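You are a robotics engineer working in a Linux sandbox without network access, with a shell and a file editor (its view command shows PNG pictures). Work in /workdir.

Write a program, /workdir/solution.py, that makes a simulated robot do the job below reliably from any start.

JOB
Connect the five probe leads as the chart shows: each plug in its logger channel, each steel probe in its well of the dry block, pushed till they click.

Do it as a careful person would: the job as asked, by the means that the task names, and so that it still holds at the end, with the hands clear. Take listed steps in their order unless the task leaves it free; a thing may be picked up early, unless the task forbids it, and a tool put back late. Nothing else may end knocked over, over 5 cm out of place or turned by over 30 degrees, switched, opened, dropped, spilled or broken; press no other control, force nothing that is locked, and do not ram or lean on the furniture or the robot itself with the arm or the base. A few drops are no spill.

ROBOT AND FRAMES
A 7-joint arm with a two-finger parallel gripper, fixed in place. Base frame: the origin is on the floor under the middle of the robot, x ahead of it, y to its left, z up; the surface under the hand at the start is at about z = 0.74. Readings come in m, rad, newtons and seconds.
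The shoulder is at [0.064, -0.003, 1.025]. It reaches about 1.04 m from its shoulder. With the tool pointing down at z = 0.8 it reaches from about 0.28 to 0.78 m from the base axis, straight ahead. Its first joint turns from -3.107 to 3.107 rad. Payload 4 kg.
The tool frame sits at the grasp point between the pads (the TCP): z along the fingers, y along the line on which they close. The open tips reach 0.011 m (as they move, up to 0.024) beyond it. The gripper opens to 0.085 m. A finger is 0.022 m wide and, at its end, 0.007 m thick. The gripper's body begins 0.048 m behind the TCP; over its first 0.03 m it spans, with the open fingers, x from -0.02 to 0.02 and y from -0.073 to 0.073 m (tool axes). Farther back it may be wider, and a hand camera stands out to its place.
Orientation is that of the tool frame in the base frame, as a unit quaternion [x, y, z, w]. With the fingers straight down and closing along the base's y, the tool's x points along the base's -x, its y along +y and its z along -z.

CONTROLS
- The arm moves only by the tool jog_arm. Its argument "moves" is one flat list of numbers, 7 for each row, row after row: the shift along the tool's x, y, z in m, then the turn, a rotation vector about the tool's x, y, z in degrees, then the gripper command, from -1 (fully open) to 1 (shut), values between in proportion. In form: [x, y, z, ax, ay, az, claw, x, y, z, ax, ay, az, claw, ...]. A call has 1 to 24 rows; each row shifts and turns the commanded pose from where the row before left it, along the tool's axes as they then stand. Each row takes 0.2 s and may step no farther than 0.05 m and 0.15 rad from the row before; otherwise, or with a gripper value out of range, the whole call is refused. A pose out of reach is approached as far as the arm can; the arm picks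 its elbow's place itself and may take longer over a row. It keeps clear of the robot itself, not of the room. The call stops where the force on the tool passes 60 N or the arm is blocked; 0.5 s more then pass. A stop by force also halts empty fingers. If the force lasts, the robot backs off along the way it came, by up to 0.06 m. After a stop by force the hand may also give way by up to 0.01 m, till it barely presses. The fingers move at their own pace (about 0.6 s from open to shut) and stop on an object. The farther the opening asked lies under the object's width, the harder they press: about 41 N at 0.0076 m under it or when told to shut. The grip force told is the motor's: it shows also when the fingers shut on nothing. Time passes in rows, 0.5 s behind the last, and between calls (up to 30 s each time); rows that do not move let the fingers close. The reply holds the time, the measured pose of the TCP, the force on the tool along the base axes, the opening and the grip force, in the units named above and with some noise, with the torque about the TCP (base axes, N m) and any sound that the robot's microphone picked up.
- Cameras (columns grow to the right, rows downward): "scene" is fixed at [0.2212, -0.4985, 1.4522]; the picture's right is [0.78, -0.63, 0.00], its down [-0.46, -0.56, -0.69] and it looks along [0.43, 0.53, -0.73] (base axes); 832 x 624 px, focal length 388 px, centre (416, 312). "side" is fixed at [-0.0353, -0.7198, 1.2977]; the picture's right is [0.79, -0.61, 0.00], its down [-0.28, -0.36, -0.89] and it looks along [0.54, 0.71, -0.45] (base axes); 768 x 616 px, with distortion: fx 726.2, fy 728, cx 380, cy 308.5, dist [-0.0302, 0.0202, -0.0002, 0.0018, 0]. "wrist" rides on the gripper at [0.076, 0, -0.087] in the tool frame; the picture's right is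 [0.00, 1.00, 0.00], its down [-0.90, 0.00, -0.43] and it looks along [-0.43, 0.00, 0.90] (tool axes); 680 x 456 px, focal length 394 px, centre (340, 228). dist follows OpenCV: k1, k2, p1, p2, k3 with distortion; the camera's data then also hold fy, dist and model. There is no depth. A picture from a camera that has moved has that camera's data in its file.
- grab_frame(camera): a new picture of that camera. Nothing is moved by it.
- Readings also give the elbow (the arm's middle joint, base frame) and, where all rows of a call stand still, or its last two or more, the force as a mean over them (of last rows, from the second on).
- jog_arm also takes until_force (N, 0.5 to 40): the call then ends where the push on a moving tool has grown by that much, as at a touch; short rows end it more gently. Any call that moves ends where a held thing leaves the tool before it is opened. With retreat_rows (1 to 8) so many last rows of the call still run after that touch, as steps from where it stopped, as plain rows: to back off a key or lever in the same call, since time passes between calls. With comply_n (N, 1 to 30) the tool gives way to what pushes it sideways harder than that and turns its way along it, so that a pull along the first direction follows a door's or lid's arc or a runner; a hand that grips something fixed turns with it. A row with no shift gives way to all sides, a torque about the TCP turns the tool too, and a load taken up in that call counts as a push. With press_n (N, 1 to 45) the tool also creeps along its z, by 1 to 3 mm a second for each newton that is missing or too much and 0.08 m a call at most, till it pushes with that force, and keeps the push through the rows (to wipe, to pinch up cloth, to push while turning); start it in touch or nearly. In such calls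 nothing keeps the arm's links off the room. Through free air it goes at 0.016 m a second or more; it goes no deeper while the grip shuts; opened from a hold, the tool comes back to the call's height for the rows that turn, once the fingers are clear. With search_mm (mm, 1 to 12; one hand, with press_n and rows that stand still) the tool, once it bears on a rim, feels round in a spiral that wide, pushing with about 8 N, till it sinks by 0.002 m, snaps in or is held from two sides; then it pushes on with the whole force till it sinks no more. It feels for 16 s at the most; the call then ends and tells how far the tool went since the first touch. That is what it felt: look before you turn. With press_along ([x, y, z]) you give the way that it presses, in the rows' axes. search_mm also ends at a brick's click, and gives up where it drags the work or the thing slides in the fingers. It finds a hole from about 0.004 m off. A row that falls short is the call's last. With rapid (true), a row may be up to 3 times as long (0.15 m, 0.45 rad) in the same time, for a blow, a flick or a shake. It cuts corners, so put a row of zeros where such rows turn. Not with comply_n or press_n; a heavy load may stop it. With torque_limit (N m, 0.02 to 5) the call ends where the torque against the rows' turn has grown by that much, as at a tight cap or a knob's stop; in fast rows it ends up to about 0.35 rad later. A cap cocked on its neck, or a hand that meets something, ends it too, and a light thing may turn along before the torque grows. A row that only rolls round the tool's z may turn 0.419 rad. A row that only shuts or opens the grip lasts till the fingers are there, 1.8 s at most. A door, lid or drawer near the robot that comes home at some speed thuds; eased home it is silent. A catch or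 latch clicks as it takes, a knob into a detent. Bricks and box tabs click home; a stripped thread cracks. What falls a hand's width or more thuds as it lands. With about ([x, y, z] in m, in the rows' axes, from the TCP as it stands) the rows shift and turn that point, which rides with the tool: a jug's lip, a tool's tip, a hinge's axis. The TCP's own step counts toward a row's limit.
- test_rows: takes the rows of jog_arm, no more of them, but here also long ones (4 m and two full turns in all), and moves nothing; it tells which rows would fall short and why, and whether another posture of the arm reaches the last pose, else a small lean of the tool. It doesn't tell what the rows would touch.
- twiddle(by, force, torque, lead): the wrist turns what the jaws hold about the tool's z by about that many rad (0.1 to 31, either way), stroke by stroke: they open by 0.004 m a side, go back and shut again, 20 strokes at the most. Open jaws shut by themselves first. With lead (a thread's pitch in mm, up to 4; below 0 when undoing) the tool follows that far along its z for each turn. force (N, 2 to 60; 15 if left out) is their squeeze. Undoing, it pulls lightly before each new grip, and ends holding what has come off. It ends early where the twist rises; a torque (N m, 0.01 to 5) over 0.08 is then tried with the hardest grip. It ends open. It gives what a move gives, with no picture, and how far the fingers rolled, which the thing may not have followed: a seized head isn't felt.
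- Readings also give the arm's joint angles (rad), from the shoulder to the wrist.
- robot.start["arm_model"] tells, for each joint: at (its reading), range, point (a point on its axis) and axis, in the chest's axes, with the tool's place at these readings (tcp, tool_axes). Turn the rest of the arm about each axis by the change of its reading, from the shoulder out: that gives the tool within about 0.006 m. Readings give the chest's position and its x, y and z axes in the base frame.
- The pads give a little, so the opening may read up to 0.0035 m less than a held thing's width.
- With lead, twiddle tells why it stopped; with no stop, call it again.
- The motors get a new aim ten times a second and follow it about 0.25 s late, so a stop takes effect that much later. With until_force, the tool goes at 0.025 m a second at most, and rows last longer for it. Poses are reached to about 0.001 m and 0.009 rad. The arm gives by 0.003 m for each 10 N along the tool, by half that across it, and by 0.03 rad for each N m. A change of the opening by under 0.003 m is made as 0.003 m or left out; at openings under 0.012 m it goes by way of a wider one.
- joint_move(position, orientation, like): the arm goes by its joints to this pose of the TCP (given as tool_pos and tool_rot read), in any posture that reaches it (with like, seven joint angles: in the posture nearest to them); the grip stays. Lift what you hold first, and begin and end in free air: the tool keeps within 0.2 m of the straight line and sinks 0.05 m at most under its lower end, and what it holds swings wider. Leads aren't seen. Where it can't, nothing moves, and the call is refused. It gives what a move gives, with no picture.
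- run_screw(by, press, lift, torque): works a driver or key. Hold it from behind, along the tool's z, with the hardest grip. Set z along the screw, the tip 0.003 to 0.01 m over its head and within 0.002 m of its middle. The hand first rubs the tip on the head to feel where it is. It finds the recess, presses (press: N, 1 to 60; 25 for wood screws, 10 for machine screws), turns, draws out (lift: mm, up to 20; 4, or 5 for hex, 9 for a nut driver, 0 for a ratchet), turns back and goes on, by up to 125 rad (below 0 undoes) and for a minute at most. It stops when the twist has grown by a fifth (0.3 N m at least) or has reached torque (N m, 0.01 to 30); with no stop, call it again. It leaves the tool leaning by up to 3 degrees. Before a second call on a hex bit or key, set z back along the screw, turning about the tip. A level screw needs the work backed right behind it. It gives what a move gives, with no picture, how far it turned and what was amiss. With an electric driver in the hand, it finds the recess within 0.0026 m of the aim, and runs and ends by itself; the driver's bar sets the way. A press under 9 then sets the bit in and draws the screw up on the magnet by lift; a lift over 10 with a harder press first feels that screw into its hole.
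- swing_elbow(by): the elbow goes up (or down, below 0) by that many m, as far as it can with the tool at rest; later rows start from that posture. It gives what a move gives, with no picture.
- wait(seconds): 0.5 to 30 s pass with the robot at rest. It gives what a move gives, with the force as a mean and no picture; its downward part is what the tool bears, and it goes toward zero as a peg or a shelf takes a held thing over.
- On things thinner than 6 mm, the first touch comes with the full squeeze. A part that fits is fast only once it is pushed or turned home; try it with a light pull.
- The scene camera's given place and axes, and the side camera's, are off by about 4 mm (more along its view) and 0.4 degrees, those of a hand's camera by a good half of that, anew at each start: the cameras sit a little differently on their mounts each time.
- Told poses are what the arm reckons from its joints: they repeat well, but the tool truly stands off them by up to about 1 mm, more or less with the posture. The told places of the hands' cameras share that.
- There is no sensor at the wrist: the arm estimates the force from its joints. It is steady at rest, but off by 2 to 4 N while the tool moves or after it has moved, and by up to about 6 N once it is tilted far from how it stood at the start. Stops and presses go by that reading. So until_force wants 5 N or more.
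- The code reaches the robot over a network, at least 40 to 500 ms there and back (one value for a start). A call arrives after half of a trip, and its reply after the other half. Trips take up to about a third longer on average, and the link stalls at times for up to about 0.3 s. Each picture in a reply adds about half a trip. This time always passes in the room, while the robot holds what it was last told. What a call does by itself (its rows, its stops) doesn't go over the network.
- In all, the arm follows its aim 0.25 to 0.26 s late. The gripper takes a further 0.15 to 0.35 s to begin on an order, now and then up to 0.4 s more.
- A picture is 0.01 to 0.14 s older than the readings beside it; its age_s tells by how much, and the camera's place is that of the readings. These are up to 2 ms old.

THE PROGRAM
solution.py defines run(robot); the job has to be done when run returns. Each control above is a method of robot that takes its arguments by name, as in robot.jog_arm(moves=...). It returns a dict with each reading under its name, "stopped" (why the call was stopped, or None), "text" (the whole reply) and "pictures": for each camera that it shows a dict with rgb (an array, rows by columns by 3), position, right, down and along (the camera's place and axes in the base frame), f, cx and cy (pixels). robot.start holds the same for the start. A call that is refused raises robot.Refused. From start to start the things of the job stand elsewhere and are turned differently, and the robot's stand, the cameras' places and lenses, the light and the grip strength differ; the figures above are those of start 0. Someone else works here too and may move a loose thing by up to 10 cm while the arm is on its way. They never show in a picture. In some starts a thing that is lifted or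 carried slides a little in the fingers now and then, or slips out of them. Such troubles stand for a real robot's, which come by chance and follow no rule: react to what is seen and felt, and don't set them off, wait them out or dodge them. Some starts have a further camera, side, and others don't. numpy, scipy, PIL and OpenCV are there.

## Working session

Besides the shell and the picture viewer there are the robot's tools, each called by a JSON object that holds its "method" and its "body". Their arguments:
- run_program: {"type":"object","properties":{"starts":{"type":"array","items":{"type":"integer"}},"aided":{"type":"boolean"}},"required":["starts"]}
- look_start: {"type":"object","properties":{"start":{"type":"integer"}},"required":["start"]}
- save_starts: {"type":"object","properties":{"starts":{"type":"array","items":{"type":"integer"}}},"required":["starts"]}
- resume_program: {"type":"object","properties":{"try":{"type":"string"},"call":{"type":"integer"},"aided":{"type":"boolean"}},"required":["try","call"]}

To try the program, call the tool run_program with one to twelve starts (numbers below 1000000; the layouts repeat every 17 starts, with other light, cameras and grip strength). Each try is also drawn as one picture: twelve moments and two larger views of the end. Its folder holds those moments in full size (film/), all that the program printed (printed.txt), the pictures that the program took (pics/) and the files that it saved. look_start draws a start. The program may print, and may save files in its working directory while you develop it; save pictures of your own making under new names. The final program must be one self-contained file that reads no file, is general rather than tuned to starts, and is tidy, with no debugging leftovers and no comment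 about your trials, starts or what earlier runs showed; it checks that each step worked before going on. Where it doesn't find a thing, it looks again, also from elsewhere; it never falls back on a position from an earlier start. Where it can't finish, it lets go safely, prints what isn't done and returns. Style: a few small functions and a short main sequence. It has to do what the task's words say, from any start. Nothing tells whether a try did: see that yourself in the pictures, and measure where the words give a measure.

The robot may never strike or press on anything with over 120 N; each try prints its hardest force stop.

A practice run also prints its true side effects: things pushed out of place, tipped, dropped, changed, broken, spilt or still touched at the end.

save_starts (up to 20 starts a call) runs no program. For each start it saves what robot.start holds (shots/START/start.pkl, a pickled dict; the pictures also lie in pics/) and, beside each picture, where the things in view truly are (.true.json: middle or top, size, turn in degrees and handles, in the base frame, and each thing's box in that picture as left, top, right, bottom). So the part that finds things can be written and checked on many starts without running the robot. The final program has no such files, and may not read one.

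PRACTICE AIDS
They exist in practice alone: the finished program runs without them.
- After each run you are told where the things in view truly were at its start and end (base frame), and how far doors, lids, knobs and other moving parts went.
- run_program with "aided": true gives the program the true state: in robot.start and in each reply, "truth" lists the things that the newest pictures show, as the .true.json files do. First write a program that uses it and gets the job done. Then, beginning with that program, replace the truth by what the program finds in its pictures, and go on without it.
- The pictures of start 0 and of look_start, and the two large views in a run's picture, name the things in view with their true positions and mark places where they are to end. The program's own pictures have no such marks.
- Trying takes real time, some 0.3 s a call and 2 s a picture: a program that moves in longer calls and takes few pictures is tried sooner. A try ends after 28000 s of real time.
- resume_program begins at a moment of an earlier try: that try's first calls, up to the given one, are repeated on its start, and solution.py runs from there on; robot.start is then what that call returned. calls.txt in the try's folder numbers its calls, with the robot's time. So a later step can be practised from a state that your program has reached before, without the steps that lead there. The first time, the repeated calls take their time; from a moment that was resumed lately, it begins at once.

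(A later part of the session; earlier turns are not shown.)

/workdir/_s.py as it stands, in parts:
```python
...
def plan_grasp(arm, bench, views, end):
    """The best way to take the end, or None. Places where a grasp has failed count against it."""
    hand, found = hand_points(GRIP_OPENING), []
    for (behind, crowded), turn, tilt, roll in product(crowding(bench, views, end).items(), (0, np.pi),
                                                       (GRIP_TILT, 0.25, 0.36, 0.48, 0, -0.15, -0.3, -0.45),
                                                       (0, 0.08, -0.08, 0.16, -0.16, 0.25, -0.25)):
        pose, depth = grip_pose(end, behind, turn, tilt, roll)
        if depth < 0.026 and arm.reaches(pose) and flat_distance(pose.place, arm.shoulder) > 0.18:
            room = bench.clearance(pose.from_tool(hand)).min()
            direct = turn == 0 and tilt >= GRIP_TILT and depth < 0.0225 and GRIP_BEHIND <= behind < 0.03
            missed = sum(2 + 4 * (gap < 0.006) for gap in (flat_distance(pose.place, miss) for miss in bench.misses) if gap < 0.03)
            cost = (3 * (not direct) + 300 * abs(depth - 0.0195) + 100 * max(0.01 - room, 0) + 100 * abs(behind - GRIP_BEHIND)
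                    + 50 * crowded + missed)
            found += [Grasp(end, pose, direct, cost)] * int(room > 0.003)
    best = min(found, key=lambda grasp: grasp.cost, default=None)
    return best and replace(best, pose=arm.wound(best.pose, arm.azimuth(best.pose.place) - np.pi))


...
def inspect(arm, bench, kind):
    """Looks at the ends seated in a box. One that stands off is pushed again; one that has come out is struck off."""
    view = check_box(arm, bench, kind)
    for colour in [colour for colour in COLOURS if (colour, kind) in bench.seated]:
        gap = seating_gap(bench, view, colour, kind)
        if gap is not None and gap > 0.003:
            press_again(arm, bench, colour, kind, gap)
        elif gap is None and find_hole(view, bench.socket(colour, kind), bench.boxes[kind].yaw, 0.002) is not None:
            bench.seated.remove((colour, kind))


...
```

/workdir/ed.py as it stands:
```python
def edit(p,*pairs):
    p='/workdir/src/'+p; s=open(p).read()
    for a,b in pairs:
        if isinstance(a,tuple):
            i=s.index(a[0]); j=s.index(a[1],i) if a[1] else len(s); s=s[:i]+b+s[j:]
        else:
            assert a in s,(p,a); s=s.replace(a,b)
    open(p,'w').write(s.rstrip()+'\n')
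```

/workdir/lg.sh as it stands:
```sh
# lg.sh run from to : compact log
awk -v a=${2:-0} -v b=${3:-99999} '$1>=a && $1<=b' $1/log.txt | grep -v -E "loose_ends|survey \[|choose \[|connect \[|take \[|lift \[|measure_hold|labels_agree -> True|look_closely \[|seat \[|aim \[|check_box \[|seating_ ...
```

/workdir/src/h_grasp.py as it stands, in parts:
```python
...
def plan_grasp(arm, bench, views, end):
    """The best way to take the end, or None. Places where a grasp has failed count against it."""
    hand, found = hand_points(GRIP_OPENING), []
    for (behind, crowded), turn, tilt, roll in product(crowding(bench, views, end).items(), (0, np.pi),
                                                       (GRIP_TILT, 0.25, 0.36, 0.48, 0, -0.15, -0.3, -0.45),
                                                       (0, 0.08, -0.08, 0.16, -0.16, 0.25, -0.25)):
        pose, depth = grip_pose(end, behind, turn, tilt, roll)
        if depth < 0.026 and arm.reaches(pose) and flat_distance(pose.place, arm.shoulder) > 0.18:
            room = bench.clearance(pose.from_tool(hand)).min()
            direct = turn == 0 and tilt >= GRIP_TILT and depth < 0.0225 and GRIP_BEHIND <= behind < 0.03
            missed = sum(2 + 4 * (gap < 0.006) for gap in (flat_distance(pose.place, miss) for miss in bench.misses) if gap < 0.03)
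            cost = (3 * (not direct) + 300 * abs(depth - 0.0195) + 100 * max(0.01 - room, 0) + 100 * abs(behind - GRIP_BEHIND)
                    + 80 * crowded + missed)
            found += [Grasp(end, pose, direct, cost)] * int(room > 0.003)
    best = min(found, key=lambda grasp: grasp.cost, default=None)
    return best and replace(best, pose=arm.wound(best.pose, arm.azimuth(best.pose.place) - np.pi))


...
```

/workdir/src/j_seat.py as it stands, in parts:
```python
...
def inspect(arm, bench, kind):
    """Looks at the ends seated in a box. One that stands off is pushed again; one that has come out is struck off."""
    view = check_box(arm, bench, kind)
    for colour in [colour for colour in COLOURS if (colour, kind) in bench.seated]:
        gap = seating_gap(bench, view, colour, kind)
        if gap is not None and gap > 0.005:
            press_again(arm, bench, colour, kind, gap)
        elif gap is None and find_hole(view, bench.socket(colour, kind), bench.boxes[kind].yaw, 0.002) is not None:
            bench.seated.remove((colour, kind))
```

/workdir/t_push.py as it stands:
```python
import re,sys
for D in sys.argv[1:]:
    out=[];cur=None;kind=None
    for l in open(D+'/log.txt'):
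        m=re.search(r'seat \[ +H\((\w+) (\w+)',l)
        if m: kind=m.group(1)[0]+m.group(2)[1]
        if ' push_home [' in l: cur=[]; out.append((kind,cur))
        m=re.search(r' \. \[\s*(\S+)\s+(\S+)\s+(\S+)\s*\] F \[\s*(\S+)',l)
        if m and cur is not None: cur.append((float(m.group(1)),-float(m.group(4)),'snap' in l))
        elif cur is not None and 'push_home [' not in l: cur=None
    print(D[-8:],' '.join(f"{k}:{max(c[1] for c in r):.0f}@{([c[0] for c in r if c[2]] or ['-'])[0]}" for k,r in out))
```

```bash
cd /workdir && python3 - <<'E'
from ed import edit
edit('j_seat.py',("gap is not None and gap > 0.003","gap is not None and gap > 0.005"))
edit('h_grasp.py',("+ 50 * crowded","+ 80 * crowded"))
E
python3 build.py dbg.py && python3 - <<'E'
import ast,builtins
src=open('/workdir/solution.py').read(); t=ast.parse(src)
names={n.id for n in ast.walk(t) if isinstance(n,ast.Name) and isinstance(n.ctx,ast.Load)}
defs={n.id for n in ast.walk(t) if isinstance(n,ast.Name) and not isinstance(n.ctx,ast.Load)}|{n.name for n in ast.walk(t) if isinstance(n,(ast.FunctionDef,ast.ClassDef,ast.ExceptHandler))}|{a.arg for a in ast.walk(t) if isinstance(a,ast.arg)}|{(a.asname or a.name) for a in ast.walk(t) if isinstance(a,ast.alias)}
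print('undefined:',names-defs-set(dir(builtins)))
E
sed -n '/^def after_pick/,$p' dbg.py | cut -c1-200
```

```text
undefined: set()
def after_pick(r,arm,bench,*a):
    G['bench']=bench
    if a[0].direct: cmp_hold(arm.pose,r)
def after_measure(r,view,hold): cmp_hold(Pose.of(view.tool_place,view.tool_axes,0),r)
def true_box(kind):
    for k,t in G['truth'].items():
        if k==('logger' if kind=='plug' else 'dry block'): return t
def after_line(home,arm,bench,hold,socket):
    box=bench.boxes[hold.kind]; A=np.array([heading(box.yaw),left_of(box.yaw),UP])
    log('aim-model',(A@(socket-bench.socket(hold.colour,hold.kind))*1000).round(1),'hole-aim',G.get('hole') if G.get('hole') is None else (A@(G['hole']-socket)*1000).round(1))
_find_hole=find_hole
def find_hole(view,place,yaw,reach):
    px=_find_hole(view,place,yaw,reach); w=heading(yaw)
    G['hole']=None if px is None else view.place+view.ray(px)*((place-view.place)@w)/(view.ray(px)@w)
    return px
def after_check(r,arm,bench,takes):
    b=bench.boxes[takes]; o=G.setdefault('box0',{}).get(takes)
    if o and (flat_distance(b.middle,o.middle)>0.002 or abs(b.yaw-o.yaw)>0.01): log('box moved',takes,((b.middle-o.middle)*1000).round(1)[:2],np.degrees(b.yaw-o.yaw).round(2))
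    G['box0'][takes]=b
def after_boxes(r,arm,bench):
    G['box0']=dict(bench.boxes); log(short(list(bench.boxes.values())),bench.lens)
def after_choose(r,arm,bench,*a):
    dump(arm,bench)
SCENES=True
for n in('find_box','study_chart','survey','look_closely','carry_hanging','carry_tethered','set_down','aim'): wrap(n)
for n in('read_chart','find_front_edge','loose_ends','landing_spot'): wrap(n,quiet=True)
wrap('options',quiet=True,after=lambda r,a,b,v,c:log('OPT',c,[(round(float(x[0]),1),int(x[1].direct),int(x[1].end.quality)) for x in r]) )
wrap('find_boxes',after=after_boxes)
wrap('check_box',after=after_check)
wrap('seating_gap',quiet=True,after=lambda r,b,v,c,k:G.setdefault('gaps',{}).update({c[0]+k[1]:r and round(float(r)*1000,1)}))
wrap('choose',after=after_choose)
wrap('take'); wrap('lift',after=after_pick); wrap('long_pin_edges',quiet=True); wrap('press_again'); wrap('labels_agree',quiet=True)
wrap('measure_hold',quiet=True,after=after_measure); wrap('line_up',quiet=True,after=after_line)
wrap('seat',before=lambda arm,*a:scene(arm,'seat'))
wrap('enter',before=set_verbose); wrap('push_home',before=set_verbose)
wrap('connect')
_run=run
def run(robot):
    t0=_time.time()
    try: _run(Spy(robot))
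    except Exception: log(traceback.format_exc()); print(traceback.format_exc()[-600:])
    print(*[f'{k}:{v}' for k,v in G.get('gaps',{}).items() if v is None or abs(v)>1.5],end=' '); print('calls',G['calls'],'pics',G['pics'],'t',G['t'],'real',round(_time.time()-t0),'cpu',round(_time.pr
```

{"method": "run_program", "body": {"starts": [0,1,3,6,7,9,11,12,13,14,15,16], "aided": true}}

```text
start 0: the program ran to its end; ended at 1469 s after 875 calls; force stops 0; side effects: none; picture: runs/018_start0/film.png
truly, at the start (base frame, m): red lead middle [0.407, 0.29, 0.761]; red plug middle [0.341, 0.211, 0.747], turned -68.0 degrees; red probe middle [0.342, 0.169, 0.747], turned -68.0 degrees; yellow lead middle [0.568, -0.25, 0.743]; yellow plug middle [0.442, -0.216, 0.747], turned -96.0 degrees; yellow probe middle [0.422, -0.254, 0.747], turned -96.0 degrees; green lead middle [0.565, 0.433, 0.743]; green plug middle [0.448, 0.491, 0.747], turned -107.0 degrees; green probe middle [0.422, 0.457, 0.747], turned -107.0 degrees; blue lead middle [0.64, -0.376, 0.743]; blue plug middle [0.511, -0.353, 0.747], turned -91.0 degrees; blue probe middle [0.495, -0.393, 0.747], turned -91.0 degrees; white lead middle [0.452, 0.444, 0.748]; white plug middle [0.343, 0.381, 0.747], turned -58.0 degrees; white probe middle [0.351, 0.339, 0.747], turned -58.0 degrees; probe logger middle [0.453, 0.155, 0.783], turned -89.0 degrees
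truly, at the end (base frame, m): red lead middle [0.408, 0.291, 0.759]; red plug middle [0.341, 0.212, 0.747], turned -68.0 degrees; red probe middle [0.342, 0.168, 0.748], turned -65.0 degrees; yellow lead middle [0.36, 0.063, 0.761]; yellow plug middle [0.387, 0.194, 0.781], turned 92.0 degrees; yellow probe middle [0.456, 0.004, 0.782], turned -87.0 degrees; green lead middle [0.354, -0.001, 0.785]; green plug middle [0.388, 0.154, 0.781], turned 93.0 degrees; green probe middle [0.462, -0.156, 0.782], turned -87.0 degrees; blue lead middle [0.325, -0.009, 0.769]; blue plug middle [0.388, 0.114, 0.781], turned 92.0 degrees; blue probe middle [0.457, -0.036, 0.782], turned -84.0 degrees; white lead middle [0.377, 0.028, 0.792]; white plug middle [0.389, 0.074, 0.782], turned 89.0 degrees; white probe middle [0.462, -0.116, 0.782], turned -87.0 degrees; dry block middle [0.51, -0.074, 0.791], turned -87.0 degrees
Trying again: the yellow probe did not click into its socket.
Trying again: the white probe did not click into its socket.
Trying again: the white probe did not click into its socket.
Trying again: the fingers met something above the red lead.
Trying again: the white probe did not click into its socket.
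Trying again: the fingers met something above the red lead.
Trying again: the fingers met something above the red lead.
Trying again: an end of the red lead cannot be taken where it was seen.
Not connected: red plug, red probe.
 calls 875 pics 210 t 1469.2 real 3393 cpu 109

start 1: the program ran to its end; ended at 958 s after 512 calls; force stops 0; side effects: none; picture: runs/018_start1/film.png
truly, at the start (base frame, m): red lead middle [0.26, 0.52, 0.743]; red plug middle [0.246, 0.406, 0.747], turned -20.0 degrees; red probe middle [0.278, 0.377, 0.747], turned -20.0 degrees; yellow lead middle [0.629, 0.172, 0.743]; yellow plug middle [0.496, 0.177, 0.747], turned -77.0 degrees; yellow probe middle [0.49, 0.135, 0.747], turned -77.0 degrees; green lead middle [0.223, 0.712, 0.744]; green plug middle [0.099, 0.672, 0.747], turned -65.0 degrees; green probe middle [0.104, 0.628, 0.747], turned -62.0 degrees; blue lead middle [0.795, 0.081, 0.743]; blue plug middle [0.671, 0.039, 0.747], turned -63.0 degrees; blue probe middle [0.675, -0.003, 0.747], turned -63.0 degrees; white lead middle [0.25, 0.665, 0.744]; white plug middle [0.15, 0.586, 0.747], turned -39.0 degrees; white probe middle [0.168, 0.542, 0.747], turned -42.0 degrees; probe logger middle [0.376, 0.446, 0.783], turned -40.0 degrees
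truly, at the end (base frame, m): red lead middle [0.362, 0.333, 0.786]; red plug middle [0.273, 0.448, 0.782], turned 140.0 degrees; red probe middle [0.515, 0.256, 0.782], turned 134.0 degrees; yellow lead middle [0.32, 0.291, 0.758]; yellow plug middle [0.303, 0.42, 0.782], turned 141.0 degrees; yellow probe middle [0.459, 0.313, 0.782], turned 134.0 degrees; green lead middle [0.398, 0.245, 0.777]; green plug middle [0.334, 0.396, 0.782], turned 141.0 degrees; green probe middle [0.571, 0.198, 0.782], turned -46.0 degrees; blue lead middle [0.385, 0.227, 0.762]; blue plug middle [0.365, 0.37, 0.782], turned 140.0 degrees; blue probe middle [0.487, 0.284, 0.782], turned -39.0 degrees; white lead middle [0.404, 0.215, 0.771]; white plug middle [0.395, 0.344, 0.782], turned -40.0 degrees; white probe middle [0.542, 0.226, 0.782], turned 134.0 degrees; dry block middle [0.551, 0.291, 0.791], turned -46.0 degrees
Trying again: an end of the red lead cannot be taken where it was seen.
All five leads are connected.
 calls 512 pics 124 t 957.8 real 1997 cpu 78

start 3: the program ran to its end; ended at 1365 s after 832 calls; force stops 0; side effects: none; picture: runs/018_start3/film.png
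truly, at the start (base frame, m): red lead middle [0.326, 0.441, 0.744]; red plug middle [0.29, 0.352, 0.747], turned -57.0 degrees; red probe middle [0.299, 0.311, 0.747], turned -57.0 degrees; yellow lead middle [0.849, 0.26, 0.743]; yellow plug middle [0.73, 0.206, 0.747], turned -57.0 degrees; yellow probe middle [0.739, 0.164, 0.747], turned -57.0 degrees; green lead middle [0.267, 0.526, 0.743]; green plug middle [0.16, 0.451, 0.747], turned -46.0 degrees; green probe middle [0.177, 0.411, 0.747], turned -46.0 degrees; blue lead middle [0.904, 0.157, 0.743]; blue plug middle [0.777, 0.126, 0.747], turned -67.0 degrees; blue probe middle [0.778, 0.083, 0.747], turned -67.0 degrees; white lead middle [0.215, 0.701, 0.743]; white plug middle [0.165, 0.581, 0.747], turned -14.0 degrees; white probe middle [0.2, 0.556, 0.747], turned -14.0 degrees; probe logger middle [0.44, 0.438, 0.783], turned -47.0 degrees
truly, at the end (base frame, m): red lead middle [0.366, 0.329, 0.769]; red plug middle [0.337, 0.451, 0.781], turned -46.0 degrees; red probe middle [0.456, 0.225, 0.782], turned 103.0 degrees; yellow lead middle [0.29, 0.326, 0.76]; yellow plug middle [0.365, 0.423, 0.782], turned 112.0 degrees; yellow probe middle [0.437, 0.303, 0.782], turned -76.0 degrees; green lead middle [0.328, 0.234, 0.755]; green plug middle [0.392, 0.394, 0.782], turned 132.0 degrees; green probe middle [0.474, 0.147, 0.782], turned 103.0 degrees; blue lead middle [0.384, 0.374, 0.806]; blue plug middle [0.41, 0.302, 0.752], turned 2.0 degrees; blue probe middle [0.435, 0.261, 0.782], turned 103.0 degrees; white lead middle [0.414, 0.226, 0.776]; white plug middle [0.446, 0.337, 0.783], turned 128.0 degrees; white probe middle [0.465, 0.186, 0.782], turned 103.0 degrees; dry block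 middle [0.505, 0.237, 0.791], turned -77.0 degrees
Trying again: the arm was stopped on its way (stopped in row 4: the held thing left the tool; the commanded pose is now the measured one).
Trying again: the arm was stopped on its way (stopped in row 15: the held thing left the tool; the commanded pose is now the measured one).
Trying again: the arm was stopped on its way (stopped in row 10: the held thing left the tool; the commanded pose is now the measured one).
Trying again: the arm was stopped on its way (stopped in row 13: the held thing left the tool; the commanded pose is now the measured one).
Trying again: the arm was stopped on its way (stopped in row 13: the held thing left the tool; the commanded pose is now the measured one).
Trying again: the arm was stopped on its way (stopped in row 15: the held thing left the tool; the commanded pose is now the measured one).
Trying again: the arm was stopped on its way (stopped in row 12: the held thing left the tool; the commanded pose is now the measured one).
Trying again: the arm was stopped on its way (stopped in row 16: the held thing left the tool; the commanded pose is now the measured one).
Not connected: blue plug, blue probe.
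wr:2.0 wl:None calls 832 pics 218 t 1364.7 real 3046 cpu 108

start 6: the program ran to its end; ended at 1335 s after 787 calls; force stops 0; side effects: none; picture: runs/018_start6/film.png
truly, at the start (base frame, m): red lead middle [0.349, 0.428, 0.743]; red plug middle [0.272, 0.346, 0.747], turned -63.0 degrees; red probe middle [0.277, 0.303, 0.747], turned -63.0 degrees; yellow lead middle [0.704, 0.061, 0.743]; yellow plug middle [0.595, -0.012, 0.747], turned -48.0 degrees; yellow probe middle [0.61, -0.052, 0.747], turned -48.0 degrees; green lead middle [0.355, 0.631, 0.744]; green plug middle [0.222, 0.628, 0.747], turned -82.0 degrees; green probe middle [0.218, 0.588, 0.747], turned -78.0 degrees; blue lead middle [0.914, 0.072, 0.743]; blue plug middle [0.788, 0.036, 0.747], turned -65.0 degrees; blue probe middle [0.791, -0.007, 0.747], turned -65.0 degrees; white lead middle [0.312, 0.547, 0.743]; white plug middle [0.204, 0.472, 0.747], turned -44.0 degrees; white probe middle [0.222, 0.433, 0.747], turned -44.0 degrees
truly, at the end (base frame, m): red lead middle [0.368, 0.203, 0.76]; red plug middle [0.353, 0.373, 0.782], turned 138.0 degrees; red probe middle [0.502, 0.114, 0.782], turned -47.0 degrees; yellow lead middle [0.395, 0.197, 0.766]; yellow plug middle [0.381, 0.346, 0.782], turned -44.0 degrees; yellow probe middle [0.448, 0.172, 0.782], turned 133.0 degrees; green lead middle [0.434, 0.144, 0.765]; green plug middle [0.41, 0.317, 0.782], turned 136.0 degrees; green probe middle [0.558, 0.056, 0.782], turned -47.0 degrees; blue lead middle [0.354, 0.166, 0.757]; blue plug middle [0.438, 0.289, 0.782], turned 136.0 degrees; blue probe middle [0.462, 0.131, 0.782], turned 133.0 degrees; white lead middle [0.423, 0.003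, 0.624]; white plug middle [0.417, -0.012, 0.394], turned -15.0 degrees; white probe middle [0.53, 0.085, 0.782], turned 132.0 degrees; dry block middle [0.54, 0.149, 0.791], turned -47.0 degrees
Trying again: an end of the white lead cannot be taken where it was seen.
Trying again: the blue probe did not click into its socket.
Trying again: the arm was stopped on its way (stopped in row 4: the held thing left the tool; the commanded pose is now the measured one).
Trying again: an end of the white lead cannot be taken where it was seen.
Trying again: an end of the white lead cannot be taken where it was seen.
Trying again: an end of the white lead cannot be taken where it was seen.
Stopped: no further end could be found and taken.
Not connected: blue probe, white plug.
rr:2.0 wr:8.5 calls 787 pics 211 t 1335.0 real 2774 cpu 112

start 7: the program ran to its end; ended at 913 s after 476 calls; force stops 0; side effects: none; picture: runs/018_start7/film.png
truly, at the start (base frame, m): red lead middle [0.29, 0.645, 0.743]; red plug middle [0.184, 0.579, 0.747], turned -56.0 degrees; red probe middle [0.194, 0.537, 0.747], turned -56.0 degrees; yellow lead middle [0.555, 0.178, 0.743]; yellow plug middle [0.424, 0.153, 0.747], turned -59.0 degrees; yellow probe middle [0.432, 0.111, 0.747], turned -59.0 degrees; green lead middle [0.129, 0.653, 0.743]; green plug middle [0.002, 0.621, 0.747], turned -67.0 degrees; green probe middle [0.003, 0.578, 0.747], turned -67.0 degrees; blue lead middle [0.691, 0.145, 0.743]; blue plug middle [0.596, 0.055, 0.747], turned -38.0 degrees; blue probe middle [0.618, 0.018, 0.747], turned -38.0 degrees; white lead middle [0.173, 0.606, 0.744]; white plug middle [0.09, 0.525, 0.747], turned -62.0 degrees; white probe middle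 [0.095, 0.483, 0.747], turned -62.0 degrees; probe logger middle [0.288, 0.43, 0.783], turned -19.0 degrees
truly, at the end (base frame, m): red lead middle [0.278, 0.261, 0.765]; red plug middle [0.191, 0.395, 0.782], turned -18.0 degrees; red probe middle [0.453, 0.26, 0.782], turned 130.0 degrees; yellow lead middle [0.255, 0.253, 0.762]; yellow plug middle [0.229, 0.381, 0.781], turned -20.0 degrees; yellow probe middle [0.4, 0.32, 0.782], turned 131.0 degrees; green lead middle [0.317, 0.202, 0.773]; green plug middle [0.267, 0.369, 0.782], turned 161.0 degrees; green probe middle [0.505, 0.199, 0.782], turned 131.0 degrees; blue lead middle [0.307, 0.213, 0.756]; blue plug middle [0.304, 0.354, 0.782], turned 160.0 degrees; blue probe middle [0.427, 0.29, 0.782], turned 131.0 degrees; white lead middle [0.321, 0.218, 0.78]; white plug middle [0.342, 0.341, 0.782], turned -19.0 degrees; white probe middle [0.479, 0.229, 0.782], turned 130.0 degrees; dry block middle [0.491, 0.292, 0.791], turned -49.0 degrees
All five leads are connected.
wr:3.5 calls 476 pics 109 t 912.4 real 2060 cpu 72

start 9: the program ran to its end; ended at 1582 s after 713 calls; force stops 0; side effects: none; picture: runs/018_start9/film.png
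truly, at the start (base frame, m): red lead middle [0.212, 0.521, 0.743]; red plug middle [0.183, 0.397, 0.747], turned -12.0 degrees; red probe middle [0.219, 0.374, 0.747], turned -12.0 degrees; yellow lead middle [0.582, 0.214, 0.743]; yellow plug middle [0.467, 0.147, 0.747], turned -32.0 degrees; yellow probe middle [0.493, 0.112, 0.747], turned -32.0 degrees; green lead middle [0.119, 0.722, 0.743]; green plug middle [0.034, 0.623, 0.747], turned -32.0 degrees; green probe middle [0.06, 0.589, 0.747], turned -32.0 degrees; blue lead middle [0.761, 0.225, 0.743]; blue plug middle [0.676, 0.126, 0.747], turned -32.0 degrees; blue probe middle [0.702, 0.092, 0.747], turned -32.0 degrees; white lead middle [0.317, 0.744, 0.743]; white plug middle [0.194, 0.702, 0.747], turned -62.0 degrees; white probe middle [0.199, 0.659, 0.747], turned -62.0 degrees; probe logger middle [0.352, 0.494, 0.783], turned -44.0 degrees
truly, at the end (base frame, m): red lead middle [0.303, 0.385, 0.783]; red plug middle [0.249, 0.504, 0.782], turned 135.0 degrees; red probe middle [0.461, 0.275, 0.782], turned -54.0 degrees; yellow lead middle [0.274, 0.329, 0.758]; yellow plug middle [0.277, 0.475, 0.781], turned -44.0 degrees; yellow probe middle [0.414, 0.34, 0.782], turned 126.0 degrees; green lead middle [0.267, 0.444, 0.778]; green plug middle [0.181, 0.593, 0.748], turned -149.0 degrees; green probe middle [0.311, 0.313, 0.748], turned 79.0 degrees; blue lead middle [0.186, 0.382, 0.748]; blue plug middle [0.334, 0.42, 0.782], turned 135.0 degrees; blue probe middle [0.107, 0.567, 0.748], turned -168.0 degrees; white lead middle [0.11, 0.565, 0.746]; white plug middle [0.14, 0.467, 0.748], turned 50.0 degrees; white probe middle [0.029, 0.604, 0.747], turned -136.0 degrees; dry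 block middle [0.502, 0.305, 0.791], turned -54.0 degrees
Trying again: something is in the way in front of the socket.
Trying again: an end of the blue lead cannot be taken where it was seen.
Trying again: the fingers met something above the blue lead.
Trying again: something is in the way in front of the socket.
Trying again: an end of the blue lead cannot be taken where it was seen.
Trying again: an end of the blue lead cannot be taken where it was seen.
Trying again: something is in the way in front of the socket.
Trying again: something is in the way in front of the socket.
Not connected: green plug, green probe, blue probe, white plug, white probe.
 calls 713 pics 202 t 1581.7 real 3001 cpu 140

start 11: the program ran to its end; ended at 1273 s after 656 calls; force stops 0; side effects: none; picture: runs/018_start11/film.png
truly, at the start (base frame, m): red lead middle [0.83, 0.245, 0.743]; red plug middle [0.709, 0.288, 0.747], turned -107.0 degrees; red probe middle [0.683, 0.254, 0.747], turned -107.0 degrees; yellow lead middle [0.797, -0.293, 0.743]; yellow plug middle [0.669, -0.268, 0.747], turned -92.0 degrees; yellow probe middle [0.652, -0.307, 0.747], turned -92.0 degrees; green lead middle [0.771, 0.435, 0.744]; green plug middle [0.644, 0.464, 0.747], turned -94.0 degrees; green probe middle [0.625, 0.425, 0.747], turned -94.0 degrees; blue lead middle [0.575, -0.259, 0.743]; blue plug middle [0.459, -0.23, 0.747], turned -54.0 degrees; blue probe middle [0.471, -0.271, 0.747], turned -54.0 degrees; white lead middle [0.691, 0.404, 0.743]; white plug middle [0.562, 0.38, 0.747], turned -70.0 degrees; white probe middle [0.562, 0.337, 0.747], turned -70.0 degrees; dry block middle [0.666, -0.137, 0.791], turned -83.0 degrees
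truly, at the end (base frame, m): red lead middle [0.533, 0.0, 0.763]; red plug middle [0.575, 0.162, 0.782], turned 98.0 degrees; red probe middle [0.621, -0.144, 0.782], turned -82.0 degrees; yellow lead middle [0.511, -0.018, 0.769]; yellow plug middle [0.58, 0.123, 0.782], turned -86.0 degrees; yellow probe middle [0.61, -0.065, 0.782], turned 98.0 degrees; green lead middle [0.509, -0.081, 0.765]; green plug middle [0.583, 0.083, 0.782], turned 96.0 degrees; green probe middle [0.634, -0.223, 0.782], turned 98.0 degrees; blue lead middle [0.55, -0.06, 0.762]; blue plug middle [0.587, 0.044, 0.782], turned -86.0 degrees; blue probe middle [0.616, -0.105, 0.782], turned 99.0 degrees; white lead middle [0.505, -0.105, 0.755]; white plug middle [0.59, 0.004, 0.782], turned -85.0 degrees; white probe middle [0.628, -0.184, 0.782], turned 98.0 degrees; dry block middle [0.671, -0.137, 0.791], turned -81.0 degrees
Trying again: an end of the yellow lead cannot be taken where it was seen.
Trying again: an end of the green lead cannot be taken where it was seen.
Trying again: an end of the yellow lead cannot be taken where it was seen.
All five leads are connected.
 calls 656 pics 148 t 1273.4 real 2457 cpu 88

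start 12: the program ran to its end; ended at 69 s after 39 calls; force stops 0; side effects: none; picture: runs/018_start12/film.png
truly, at the start (base frame, m): red lead middle [0.278, 0.539, 0.745]; red plug middle [0.235, 0.45, 0.747], turned -49.0 degrees; red probe middle [0.25, 0.41, 0.747], turned -49.0 degrees; yellow lead middle [0.662, 0.154, 0.743]; yellow plug middle [0.541, 0.105, 0.747], turned -60.0 degrees; yellow probe middle [0.547, 0.063, 0.747], turned -60.0 degrees; green lead middle [0.21, 0.749, 0.743]; green plug middle [0.112, 0.663, 0.747], turned -39.0 degrees; green probe middle [0.133, 0.625, 0.747], turned -39.0 degrees; blue lead middle [0.744, 0.183, 0.744]; blue plug middle [0.643, 0.103, 0.747], turned -47.0 degrees; blue probe middle [0.662, 0.061, 0.747], turned -42.0 degrees; white lead middle [0.38, 0.713, 0.743]; white plug middle [0.255, 0.676, 0.747], turned -64.0 degrees; white probe middle [0.259, 0.633, 0.747], turned -64.0 degrees; probe logger middle [0.383, 0.436, 0.783], turned -46.0 degrees
truly, at the end (base frame, m): red lead middle [0.278, 0.539, 0.745]; red plug middle [0.235, 0.45, 0.747], turned -49.0 degrees; red probe middle [0.25, 0.41, 0.747], turned -49.0 degrees; yellow lead middle [0.662, 0.154, 0.743]; yellow plug middle [0.541, 0.105, 0.747], turned -60.0 degrees; yellow probe middle [0.547, 0.063, 0.747], turned -60.0 degrees; green lead middle [0.21, 0.749, 0.743]; green plug middle [0.112, 0.663, 0.747], turned -39.0 degrees; green probe middle [0.133, 0.625, 0.747], turned -39.0 degrees; blue lead middle [0.744, 0.183, 0.744]; blue plug middle [0.643, 0.103, 0.747], turned -47.0 degrees; blue probe middle [0.662, 0.061, 0.747], turned -42.0 degrees; white lead middle [0.38, 0.713, 0.743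]; white plug middle [0.255, 0.676, 0.747], turned -64.0 degrees; white probe middle [0.259, 0.633, 0.747], turned -64.0 degrees; probe logger middle [0.383, 0.436, 0.783], turned -46.0 degrees
Stopped: the chart could not be read.
Not connected: red plug, red probe, yellow plug, yellow probe, green plug, green probe, blue plug, blue probe, white plug, white probe.
 calls 39 pics 16 t 69.0 real 224 cpu 30

start 13: the program ran to its end; ended at 1082 s after 569 calls; force stops 0; side effects: none; picture: runs/018_start13/film.png
truly, at the start (base frame, m): red lead middle [0.473, 0.13, 0.743]; red plug middle [0.349, 0.092, 0.747], turned -65.0 degrees; red probe middle [0.352, 0.049, 0.747], turned -65.0 degrees; yellow lead middle [0.457, -0.282, 0.812]; yellow plug middle [0.379, -0.28, 0.747], turned -79.0 degrees; yellow probe middle [0.372, -0.322, 0.747], turned -79.0 degrees; green lead middle [0.487, 0.33, 0.743]; green plug middle [0.359, 0.355, 0.747], turned -92.0 degrees; green probe middle [0.342, 0.316, 0.747], turned -92.0 degrees; blue lead middle [0.48, -0.4, 0.743]; blue plug middle [0.351, -0.38, 0.747], turned -90.0 degrees; blue probe middle [0.336, -0.42, 0.747], turned -90.0 degrees; white lead middle [0.472, 0.197, 0.743]; white plug middle [0.366, 0.218, 0.747], turned -125.0 degrees; white probe middle [0.331, 0.194, 0.747], turned -125.0 degrees; dry block middle [0.513, -0.229, 0.791], turned -81.0 degrees
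truly, at the end (base frame, m): red lead middle [0.376, -0.082, 0.769]; red plug middle [0.414, 0.072, 0.782], turned -87.0 degrees; red probe middle [0.469, -0.237, 0.782], turned 99.0 degrees; yellow lead middle [0.475, -0.342, 0.773]; yellow plug middle [0.38, -0.295, 0.749], turned -90.0 degrees; yellow probe middle [0.375, -0.333, 0.748], turned -69.0 degrees; green lead middle [0.357, -0.175, 0.762]; green plug middle [0.418, -0.008, 0.782], turned 95.0 degrees; green probe middle [0.483, -0.315, 0.782], turned 99.0 degrees; blue lead middle [0.328, -0.119, 0.759]; blue plug middle [0.421, -0.047, 0.782], turned 92.0 degrees; blue probe middle [0.462, -0.197, 0.782], turned 100.0 degrees; white lead middle [0.327, -0.298, 0.748]; white plug middle [0.444, -0.268, 0.749], turned 74.0 degrees; white probe middle [0.428, -0.283, 0.75], turned 58.0 degrees; dry block middle [0.519, -0.228, 0.791], turned -80.0 degrees
Trying again: the arm was stopped on its way (stopped in row 4: the held thing left the tool; the commanded pose is now the measured one).
Trying again: the red probe did not click into its socket.
Trying again: the white probe did not click into its socket.
Trying again: an end of the yellow lead cannot be taken where it was seen.
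Trying again: the fingers met something above the white lead.
Trying again: an end of the yellow lead cannot be taken where it was seen.
Trying again: the fingers met something above the yellow lead.
Trying again: the fingers met something above the white lead.
Not connected: yellow plug, yellow probe, white plug, white probe.
 calls 569 pics 143 t 1081.4 real 2042 cpu 97

start 14: the program ran to its end; ended at 837 s after 497 calls; force stops 0; side effects: none; picture: runs/018_start14/film.png
truly, at the start (base frame, m): red lead middle [0.621, 0.209, 0.743]; red plug middle [0.491, 0.23, 0.747], turned -90.0 degrees; red probe middle [0.476, 0.19, 0.747], turned -90.0 degrees; yellow lead middle [0.688, -0.367, 0.743]; yellow plug middle [0.563, -0.328, 0.747], turned -98.0 degrees; yellow probe middle [0.542, -0.366, 0.747], turned -98.0 degrees; green lead middle [0.678, 0.343, 0.743]; green plug middle [0.55, 0.386, 0.747], turned -102.0 degrees; green probe middle [0.537, 0.348, 0.747], turned -97.0 degrees; blue lead middle [0.555, -0.269, 0.794]; blue plug middle [0.449, -0.275, 0.747], turned -74.0 degrees; blue probe middle [0.445, -0.318, 0.747], turned -74.0 degrees; white lead middle [0.73, 0.273, 0.744]; white plug middle [0.619, 0.296, 0.747], turned -83.0 degrees; white probe middle [0.571, 0.264, 0.747], turned -90.0 degrees; probe logger middle [0.573, 0.053, 0.783], turned -87.0 degrees
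truly, at the end (base frame, m): red lead middle [0.474, -0.027, 0.761]; red plug middle [0.503, 0.129, 0.782], turned 94.0 degrees; red probe middle [0.564, -0.177, 0.782], turned -93.0 degrees; yellow lead middle [0.435, -0.02, 0.76]; yellow plug middle [0.505, 0.089, 0.782], turned -87.0 degrees; yellow probe middle [0.568, -0.097, 0.782], turned 87.0 degrees; green lead middle [0.438, -0.108, 0.772]; green plug middle [0.508, 0.049, 0.782], turned 93.0 degrees; green probe middle [0.559, -0.257, 0.782], turned 87.0 degrees; blue lead middle [0.436, -0.097, 0.769]; blue plug middle [0.51, 0.009, 0.782], turned 94.0 degrees; blue probe middle [0.566, -0.137, 0.782], turned -93.0 degrees; white lead middle [0.413, -0.127, 0.769]; white plug middle [0.512, -0.031, 0.782], turned -87.0 degrees; white probe middle [0.561, -0.217, 0.782], turned 87.0 degrees; dry block middle [0.614, -0.179, 0.791], turned -92.0 degrees
All five leads are connected.
wr:2.0 calls 497 pics 116 t 836.6 real 2001 cpu 73

start 15: the program ran to its end; ended at 853 s after 475 calls; force stops 0; side effects: none; picture: runs/018_start15/film.png
truly, at the start (base frame, m): red lead middle [0.499, 0.142, 0.804]; red plug middle [0.432, 0.206, 0.747], turned -118.0 degrees; red probe middle [0.4, 0.177, 0.747], turned -118.0 degrees; yellow lead middle [0.496, -0.314, 0.743]; yellow plug middle [0.363, -0.319, 0.747], turned -74.0 degrees; yellow probe middle [0.36, -0.362, 0.747], turned -74.0 degrees; green lead middle [0.615, 0.397, 0.743]; green plug middle [0.484, 0.398, 0.747], turned -82.0 degrees; green probe middle [0.475, 0.356, 0.747], turned -82.0 degrees; blue lead middle [0.644, -0.461, 0.743]; blue plug middle [0.527, -0.403, 0.747], turned -108.0 degrees; blue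 probe middle [0.5, -0.437, 0.747], turned -108.0 degrees; white lead middle [0.624, 0.26, 0.743]; white plug middle [0.499, 0.296, 0.747], turned -97.0 degrees; white probe middle [0.479, 0.258, 0.747], turned -97.0 degrees; dry block middle [0.468, -0.178, 0.791], turned -97.0 degrees
truly, at the end (base frame, m): red lead middle [0.361, -0.006, 0.762]; red plug middle [0.449, 0.131, 0.782], turned 96.0 degrees; red probe middle [0.419, -0.173, 0.782], turned 83.0 degrees; yellow lead middle [0.331, 0.008, 0.761]; yellow plug middle [0.452, 0.092, 0.782], turned -86.0 degrees; yellow probe middle [0.428, -0.093, 0.782], turned 83.0 degrees; green lead middle [0.378, -0.091, 0.753]; green plug middle [0.455, 0.052, 0.782], turned -85.0 degrees; green probe middle [0.41, -0.252, 0.782], turned 84.0 degrees; blue lead middle [0.34, -0.096, 0.77]; blue plug middle [0.458, 0.012, 0.782], turned -86.0 degrees; blue probe middle [0.423, -0.133, 0.782], turned 84.0 degrees; white lead middle [0.325, -0.098, 0.771]; white plug middle [0.46, -0.028, 0.781], turned -86.0 degrees; white probe middle [0.415, -0.213, 0.782], turned 84.0 degrees; dry block middle [0.469, -0.178, 0.791], turned -96.0 degrees
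All five leads are connected.
 calls 475 pics 107 t 853.3 real 1903 cpu 70

start 16: the program ran to its end; ended at 1008 s after 502 calls; force stops 0; side effects: none; picture: runs/018_start16/film.png
truly, at the start (base frame, m): red lead middle [0.261, 0.533, 0.797]; red plug middle [0.208, 0.463, 0.747], turned -38.0 degrees; red probe middle [0.231, 0.426, 0.747], turned -38.0 degrees; yellow lead middle [0.632, 0.267, 0.743]; yellow plug middle [0.54, 0.172, 0.747], turned -30.0 degrees; yellow probe middle [0.567, 0.139, 0.747], turned -30.0 degrees; green lead middle [0.279, 0.803, 0.743]; green plug middle [0.149, 0.787, 0.747], turned -74.0 degrees; green probe middle [0.145, 0.744, 0.747], turned -74.0 degrees; blue lead middle [0.761, 0.11, 0.743]; blue plug middle [0.635, 0.075, 0.747], turned -66.0 degrees; blue probe middle [0.638, 0.032, 0.747], turned -66.0 degrees; white lead middle [0.265, 0.635, 0.743]; white plug middle [0.156, 0.563, 0.747], turned -48.0 degrees; white probe middle [0.172, 0.523, 0.747], turned -48.0 degrees; probe logger middle [0.345, 0.486, 0.783], turned -41.0 degrees
truly, at the end (base frame, m): red lead middle [0.314, 0.346, 0.779]; red plug middle [0.243, 0.489, 0.782], turned -54.0 degrees; red probe middle [0.487, 0.3, 0.782], turned -36.0 degrees; yellow lead middle [0.285, 0.324, 0.755]; yellow plug middle [0.272, 0.463, 0.782], turned 140.0 degrees; yellow probe middle [0.426, 0.352, 0.782], turned 140.0 degrees; green lead middle [0.365, 0.293, 0.768]; green plug middle [0.302, 0.437, 0.782], turned 141.0 degrees; green probe middle [0.549, 0.25, 0.782], turned -40.0 degrees; blue lead middle [0.341, 0.276, 0.755]; blue plug middle [0.332, 0.41, 0.782], turned -41.0 degrees; blue probe middle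 [0.456, 0.326, 0.782], turned 140.0 degrees; white lead middle [0.361, 0.287, 0.766]; white plug middle [0.363, 0.384, 0.782], turned 140.0 degrees; white probe middle [0.518, 0.275, 0.782], turned -40.0 degrees; dry block middle [0.519, 0.339, 0.791], turned -40.0 degrees
All five leads are connected.
 calls 502 pics 112 t 1007.4 real 2214 cpu 70
```

```bash
cd /workdir
python3 t_push.py runs/018_start{0,3,6,9,11,13}; grep -E "box moved" runs/018_start*/log.txt | sed -E 's/ +/ /g; s/runs.018_//; s/.log.txt//' | awk '$2>30' | cut -c1-80; grep -h "WRONG" runs/018_start*/log.txt | wc -l; grep "WRONG" runs/018_start*/log.txt | sed -E 's/ +/ /g; s/runs.018_//; s/.log.txt//' | cut -c1-70
```

```text
8_start0 bl:9@0.6 br:17@2.0 yl:12@1.9 yr:22@4.7 wr:37@- wr:30@- gl:12@1.6 gr:22@2.8 wr:14@3.9 wl:12@1.9
8_start3 rr:21@2.0 rl:12@1.4 gr:17@1.5 gl:10@1.8 yl:13@1.2 yr:24@2.0 wr:15@2.3 wl:14@2.0 br:32@-
8_start6 yr:10@-0.2 yl:10@1.8 gl:12@1.3 gr:21@2.0 rl:7@1.0 rr:26@2.9 wr:25@3.5 wr:32@- br:30@- bl:8@5.5 br:30@- br:31@-
8_start9 bl:10@0.8 yr:12@1.2 yl:8@0.9 rl:8@3.5 rr:10@1.9
_start11 br:14@1.5 bl:13@2.1 rl:11@0.0 rr:24@2.7 wr:21@1.8 wl:12@1.9 wl:34@- gl:10@0.9 gr:21@6.3 yr:23@2.5 yl:12@1.3
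_start13 br:8@0.3 bl:10@1.7 gl:15@1.1 gr:19@4.4 rr:34@- rr:26@2.8 rl:13@0.8 wr:2@-
start0: 399 661.7 box moved probe [10.9 1.8] 0.89
start0: 461 765.1 box moved probe [5.2 0.5] 0.51
start0: 665 1106.7 box moved plug [-1.4 -1.5] 0.1
start11: 521 1013.3 box moved probe [ 4.5 -1.3] 1.51
start13: 288 589.7 box moved probe [5.7 1.1] -0.2
start3: 521 879.8 box moved probe [-45.8 -25.4] 4.07
start3: 616 1034.9 box moved probe [-0.8 1.7] -0.84
start3: 652 1085.0 box moved probe [-4. 50.3] -21.25
start6: 401 694.0 box moved probe [3.3 1. ] 0.97
start6: 500 868.8 box moved probe [2.8 5.7] -2.88
start6: 615 1053.5 box moved probe [-28.9 -19.6] 5.04
start9: 387 846.9 box moved probe [1.5 1.3] -0.14
12
start0: 356 581.0 TRUE plug WRONG KIND tip true-est [-0.7 -0.4 0.3] pi
start0: 367 611.0 TRUE plug WRONG KIND tip true-est [0.5 0.1 1.7] pitc
start0: 426 701.6 TRUE plug WRONG KIND tip true-est [-11.2 0.2 -14.5] 
start0: 435 720.2 TRUE plug WRONG KIND tip true-est [-7.9 -0.4 0.2] pi
start13: 250 506.9 TRUE plug WRONG KIND tip true-est [-1.6 0.7 -0.5] p
start13: 260 536.2 TRUE plug WRONG KIND tip true-est [-2.1 0.1 -0.4] p
start6: 463 796.3 TRUE plug WRONG KIND tip true-est [-0.7 -0.2 0.1] pi
start6: 473 822.2 TRUE plug WRONG KIND tip true-est [-1. -0.6 0.3] pit
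start9: 56 123.3 TRUE probe WRONG KIND tip true-est [ 0.1 -0.6 0.1] pi
start9: 368 790.4 TRUE probe WRONG KIND tip true-est [ 0.1 -0.4 0.8] p
start9: 626 1353.7 TRUE probe WRONG KIND tip true-est [0.3 0.2 1.4] pi
start9: 690 1507.2 TRUE probe WRONG KIND tip true-est [-2.4 0.7 -1.9] 
```

```bash
cd /workdir && n=$(grep -m1 "!! seat" runs/018_start0/log.txt | awk '{print $1}'); echo $n; W=150 sh lg.sh runs/018_start0 $((n-24)) $n | grep -v -E "view|scene"
```

```text
104
 80 143.6 . [-37.9 -0.2 0.2] F [-2.8 -1.1 -1.2] M [ 0.22 0.01 -0.04] op 0.0143 {'until_force': 6} ["UNTIL row 8
 80 143.6 enter -> False
 82 145.4 TRUE probe tip true-est [0.2 0.1 2.6] pitch true 1.0 est -0.8 dyaw -0.7
 82 145.4 line_up -> P([0.4162 0.0009 0.8013] y-6.26 t0.15 r0.10)
 82 145.4 enter [ P([0.4161 0.0024 0.8013] y-6.26 t0.15 r0.10) 0.0400]
 83 146.7 . [-47.1 -0. -0.5] F [0. 0. 1.5] M [-0.05 0.03 0.07] op 0.0143 {'until_force': 9} []
 84 147.5 . [-44.4 0.3 -0.2] F [-0.8 0.2 -0.1] M [-0.08 -0.17 0.07] op 0.0143 {} []
 85 148.3 . [-45.2 -0.6 0.7] F [-0.8 0. 0.9] M [-0.07 -0.1 0.07] op 0.0143 {} []
 86 149.1 . [-45.3 0.4 -0.6] F [-0.5 -1.3 0. ] M [ 0.2 -0.07 0.14] op 0.0143 {} []
 87 151.0 . [-38.4 0.8 -0.3] F [-1.1 -2.1 0.1] M [0.27 0. 0.05] op 0.0143 {'until_force': 6} ["UNTIL row 7
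 87 151.0 enter -> False
 89 152.6 TRUE probe tip true-est [ 0.6 -0.7 2. ] pitch true 1.0 est -0.7 dyaw 0.1
 89 152.6 line_up -> P([0.416 0.0009 0.8013] y-6.26 t0.15 r0.10)
 89 152.6 enter [ P([ 0.416 -0.0006 0.8013] y-6.26 t0.15 r0.10) 0.0400]
 90 153.9 . [-46. -0.1 0.4] F [-0.9 -0.4 0.4] M [ 0.18 -0.02 -0.06] op 0.0143 {'until_force': 9} []
 91 154.7 . [-45.7 -0.2 0.3] F [-1.5 -0.4 -0.5] M [ 0.19 -0.15 -0.1 ] op 0.0143 {} []
 92 155.5 . [-44.2 0.2 -1. ] F [-0.8 -0.9 0.2] M [ 0.23 -0.14 -0.05] op 0.0143 {} []
 93 156.3 . [-45.6 -0.2 0.3] F [-1.2 -1.3 0.6] M [ 0.36 -0.12 -0.01] op 0.0143 {} []
 94 158.4 . [-37.1 0.1 -0.2] F [-2.9 -0.3 -0.7] M [0.04 0.2 0.04] op 0.0143 {'until_force': 6} ["UNTIL row 8
 94 158.4 enter -> False
 96 160.3 TRUE probe tip true-est [ 0.9 -0.5 2.4] pitch true 1.0 est -0.9 dyaw -0.6
 96 160.3 line_up -> P([0.4159 0.001 0.8016] y-6.26 t0.15 r0.10)
 96 160.3 enter [ P([0.4159 0.001 0.7976] y-6.26 t0.15 r0.10) 0.0400]
 97 161.5 . [-46.8 0.1 -0.3] F [-1.2 -0.8 0.9] M [ 0.18 -0.07 -0.01] op 0.0143 {'until_force': 9} []
 98 162.3 . [-45.4 0. -0.3] F [-0.8 -1.5 0.3] M [0.34 0.01 0.02] op 0.0143 {} []
 99 164.4 . [-37.3 0.1 0.1] F [-1. 0.1 0.7] M [-0.02 0.02 -0.07] op 0.0143 {'until_force': 6} ["UNTIL row 7
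 99 164.4 enter -> False
 101 166.2 TRUE probe tip true-est [ 0.5 -0.7 1. ] pitch true 1.0 est 0.5 dyaw -0.3
 101 166.2 line_up -> P([0.4161 0.0012 0.8013] y-6.26 t0.13 r0.10)
 101 166.2 enter [ P([0.4161 0.0012 0.8053] y-6.26 t0.13 r0.10) 0.0400]
 102 167.4 . [-44.8 -0. -0.1] F [ 0.4 -0.6 0.1] M [0.08 0.14 0.11] op 0.0143 {'until_force': 9} []
 103 169.4 . [-37.9 -0.3 -0.5] F [-2. -0.6 0.8] M [ 0.17 -0.04 0.1 ] op 0.0143 {'until_force': 6} ["UNTIL row 7
 103 169.4 enter -> False
 104 171.2 !! seat the yellow probe did not click into its socket
 104 171.2 set_down [ G(E(yellow [ 0.4369 -0.2575] y3.05 q1842) P([ 0.4449 -0.2586 0.7665] y-3.23 t0.14 r0.00) direct=True c0.00) [ 0.3494 -0.2128 0.7
 104 171.2 carry_tethered [ [ 0.3494 -0.2128 0.74 ] P([ 0.3736 -0.3621 0.9085] y-1.41 t0.14 r0.00)]
```

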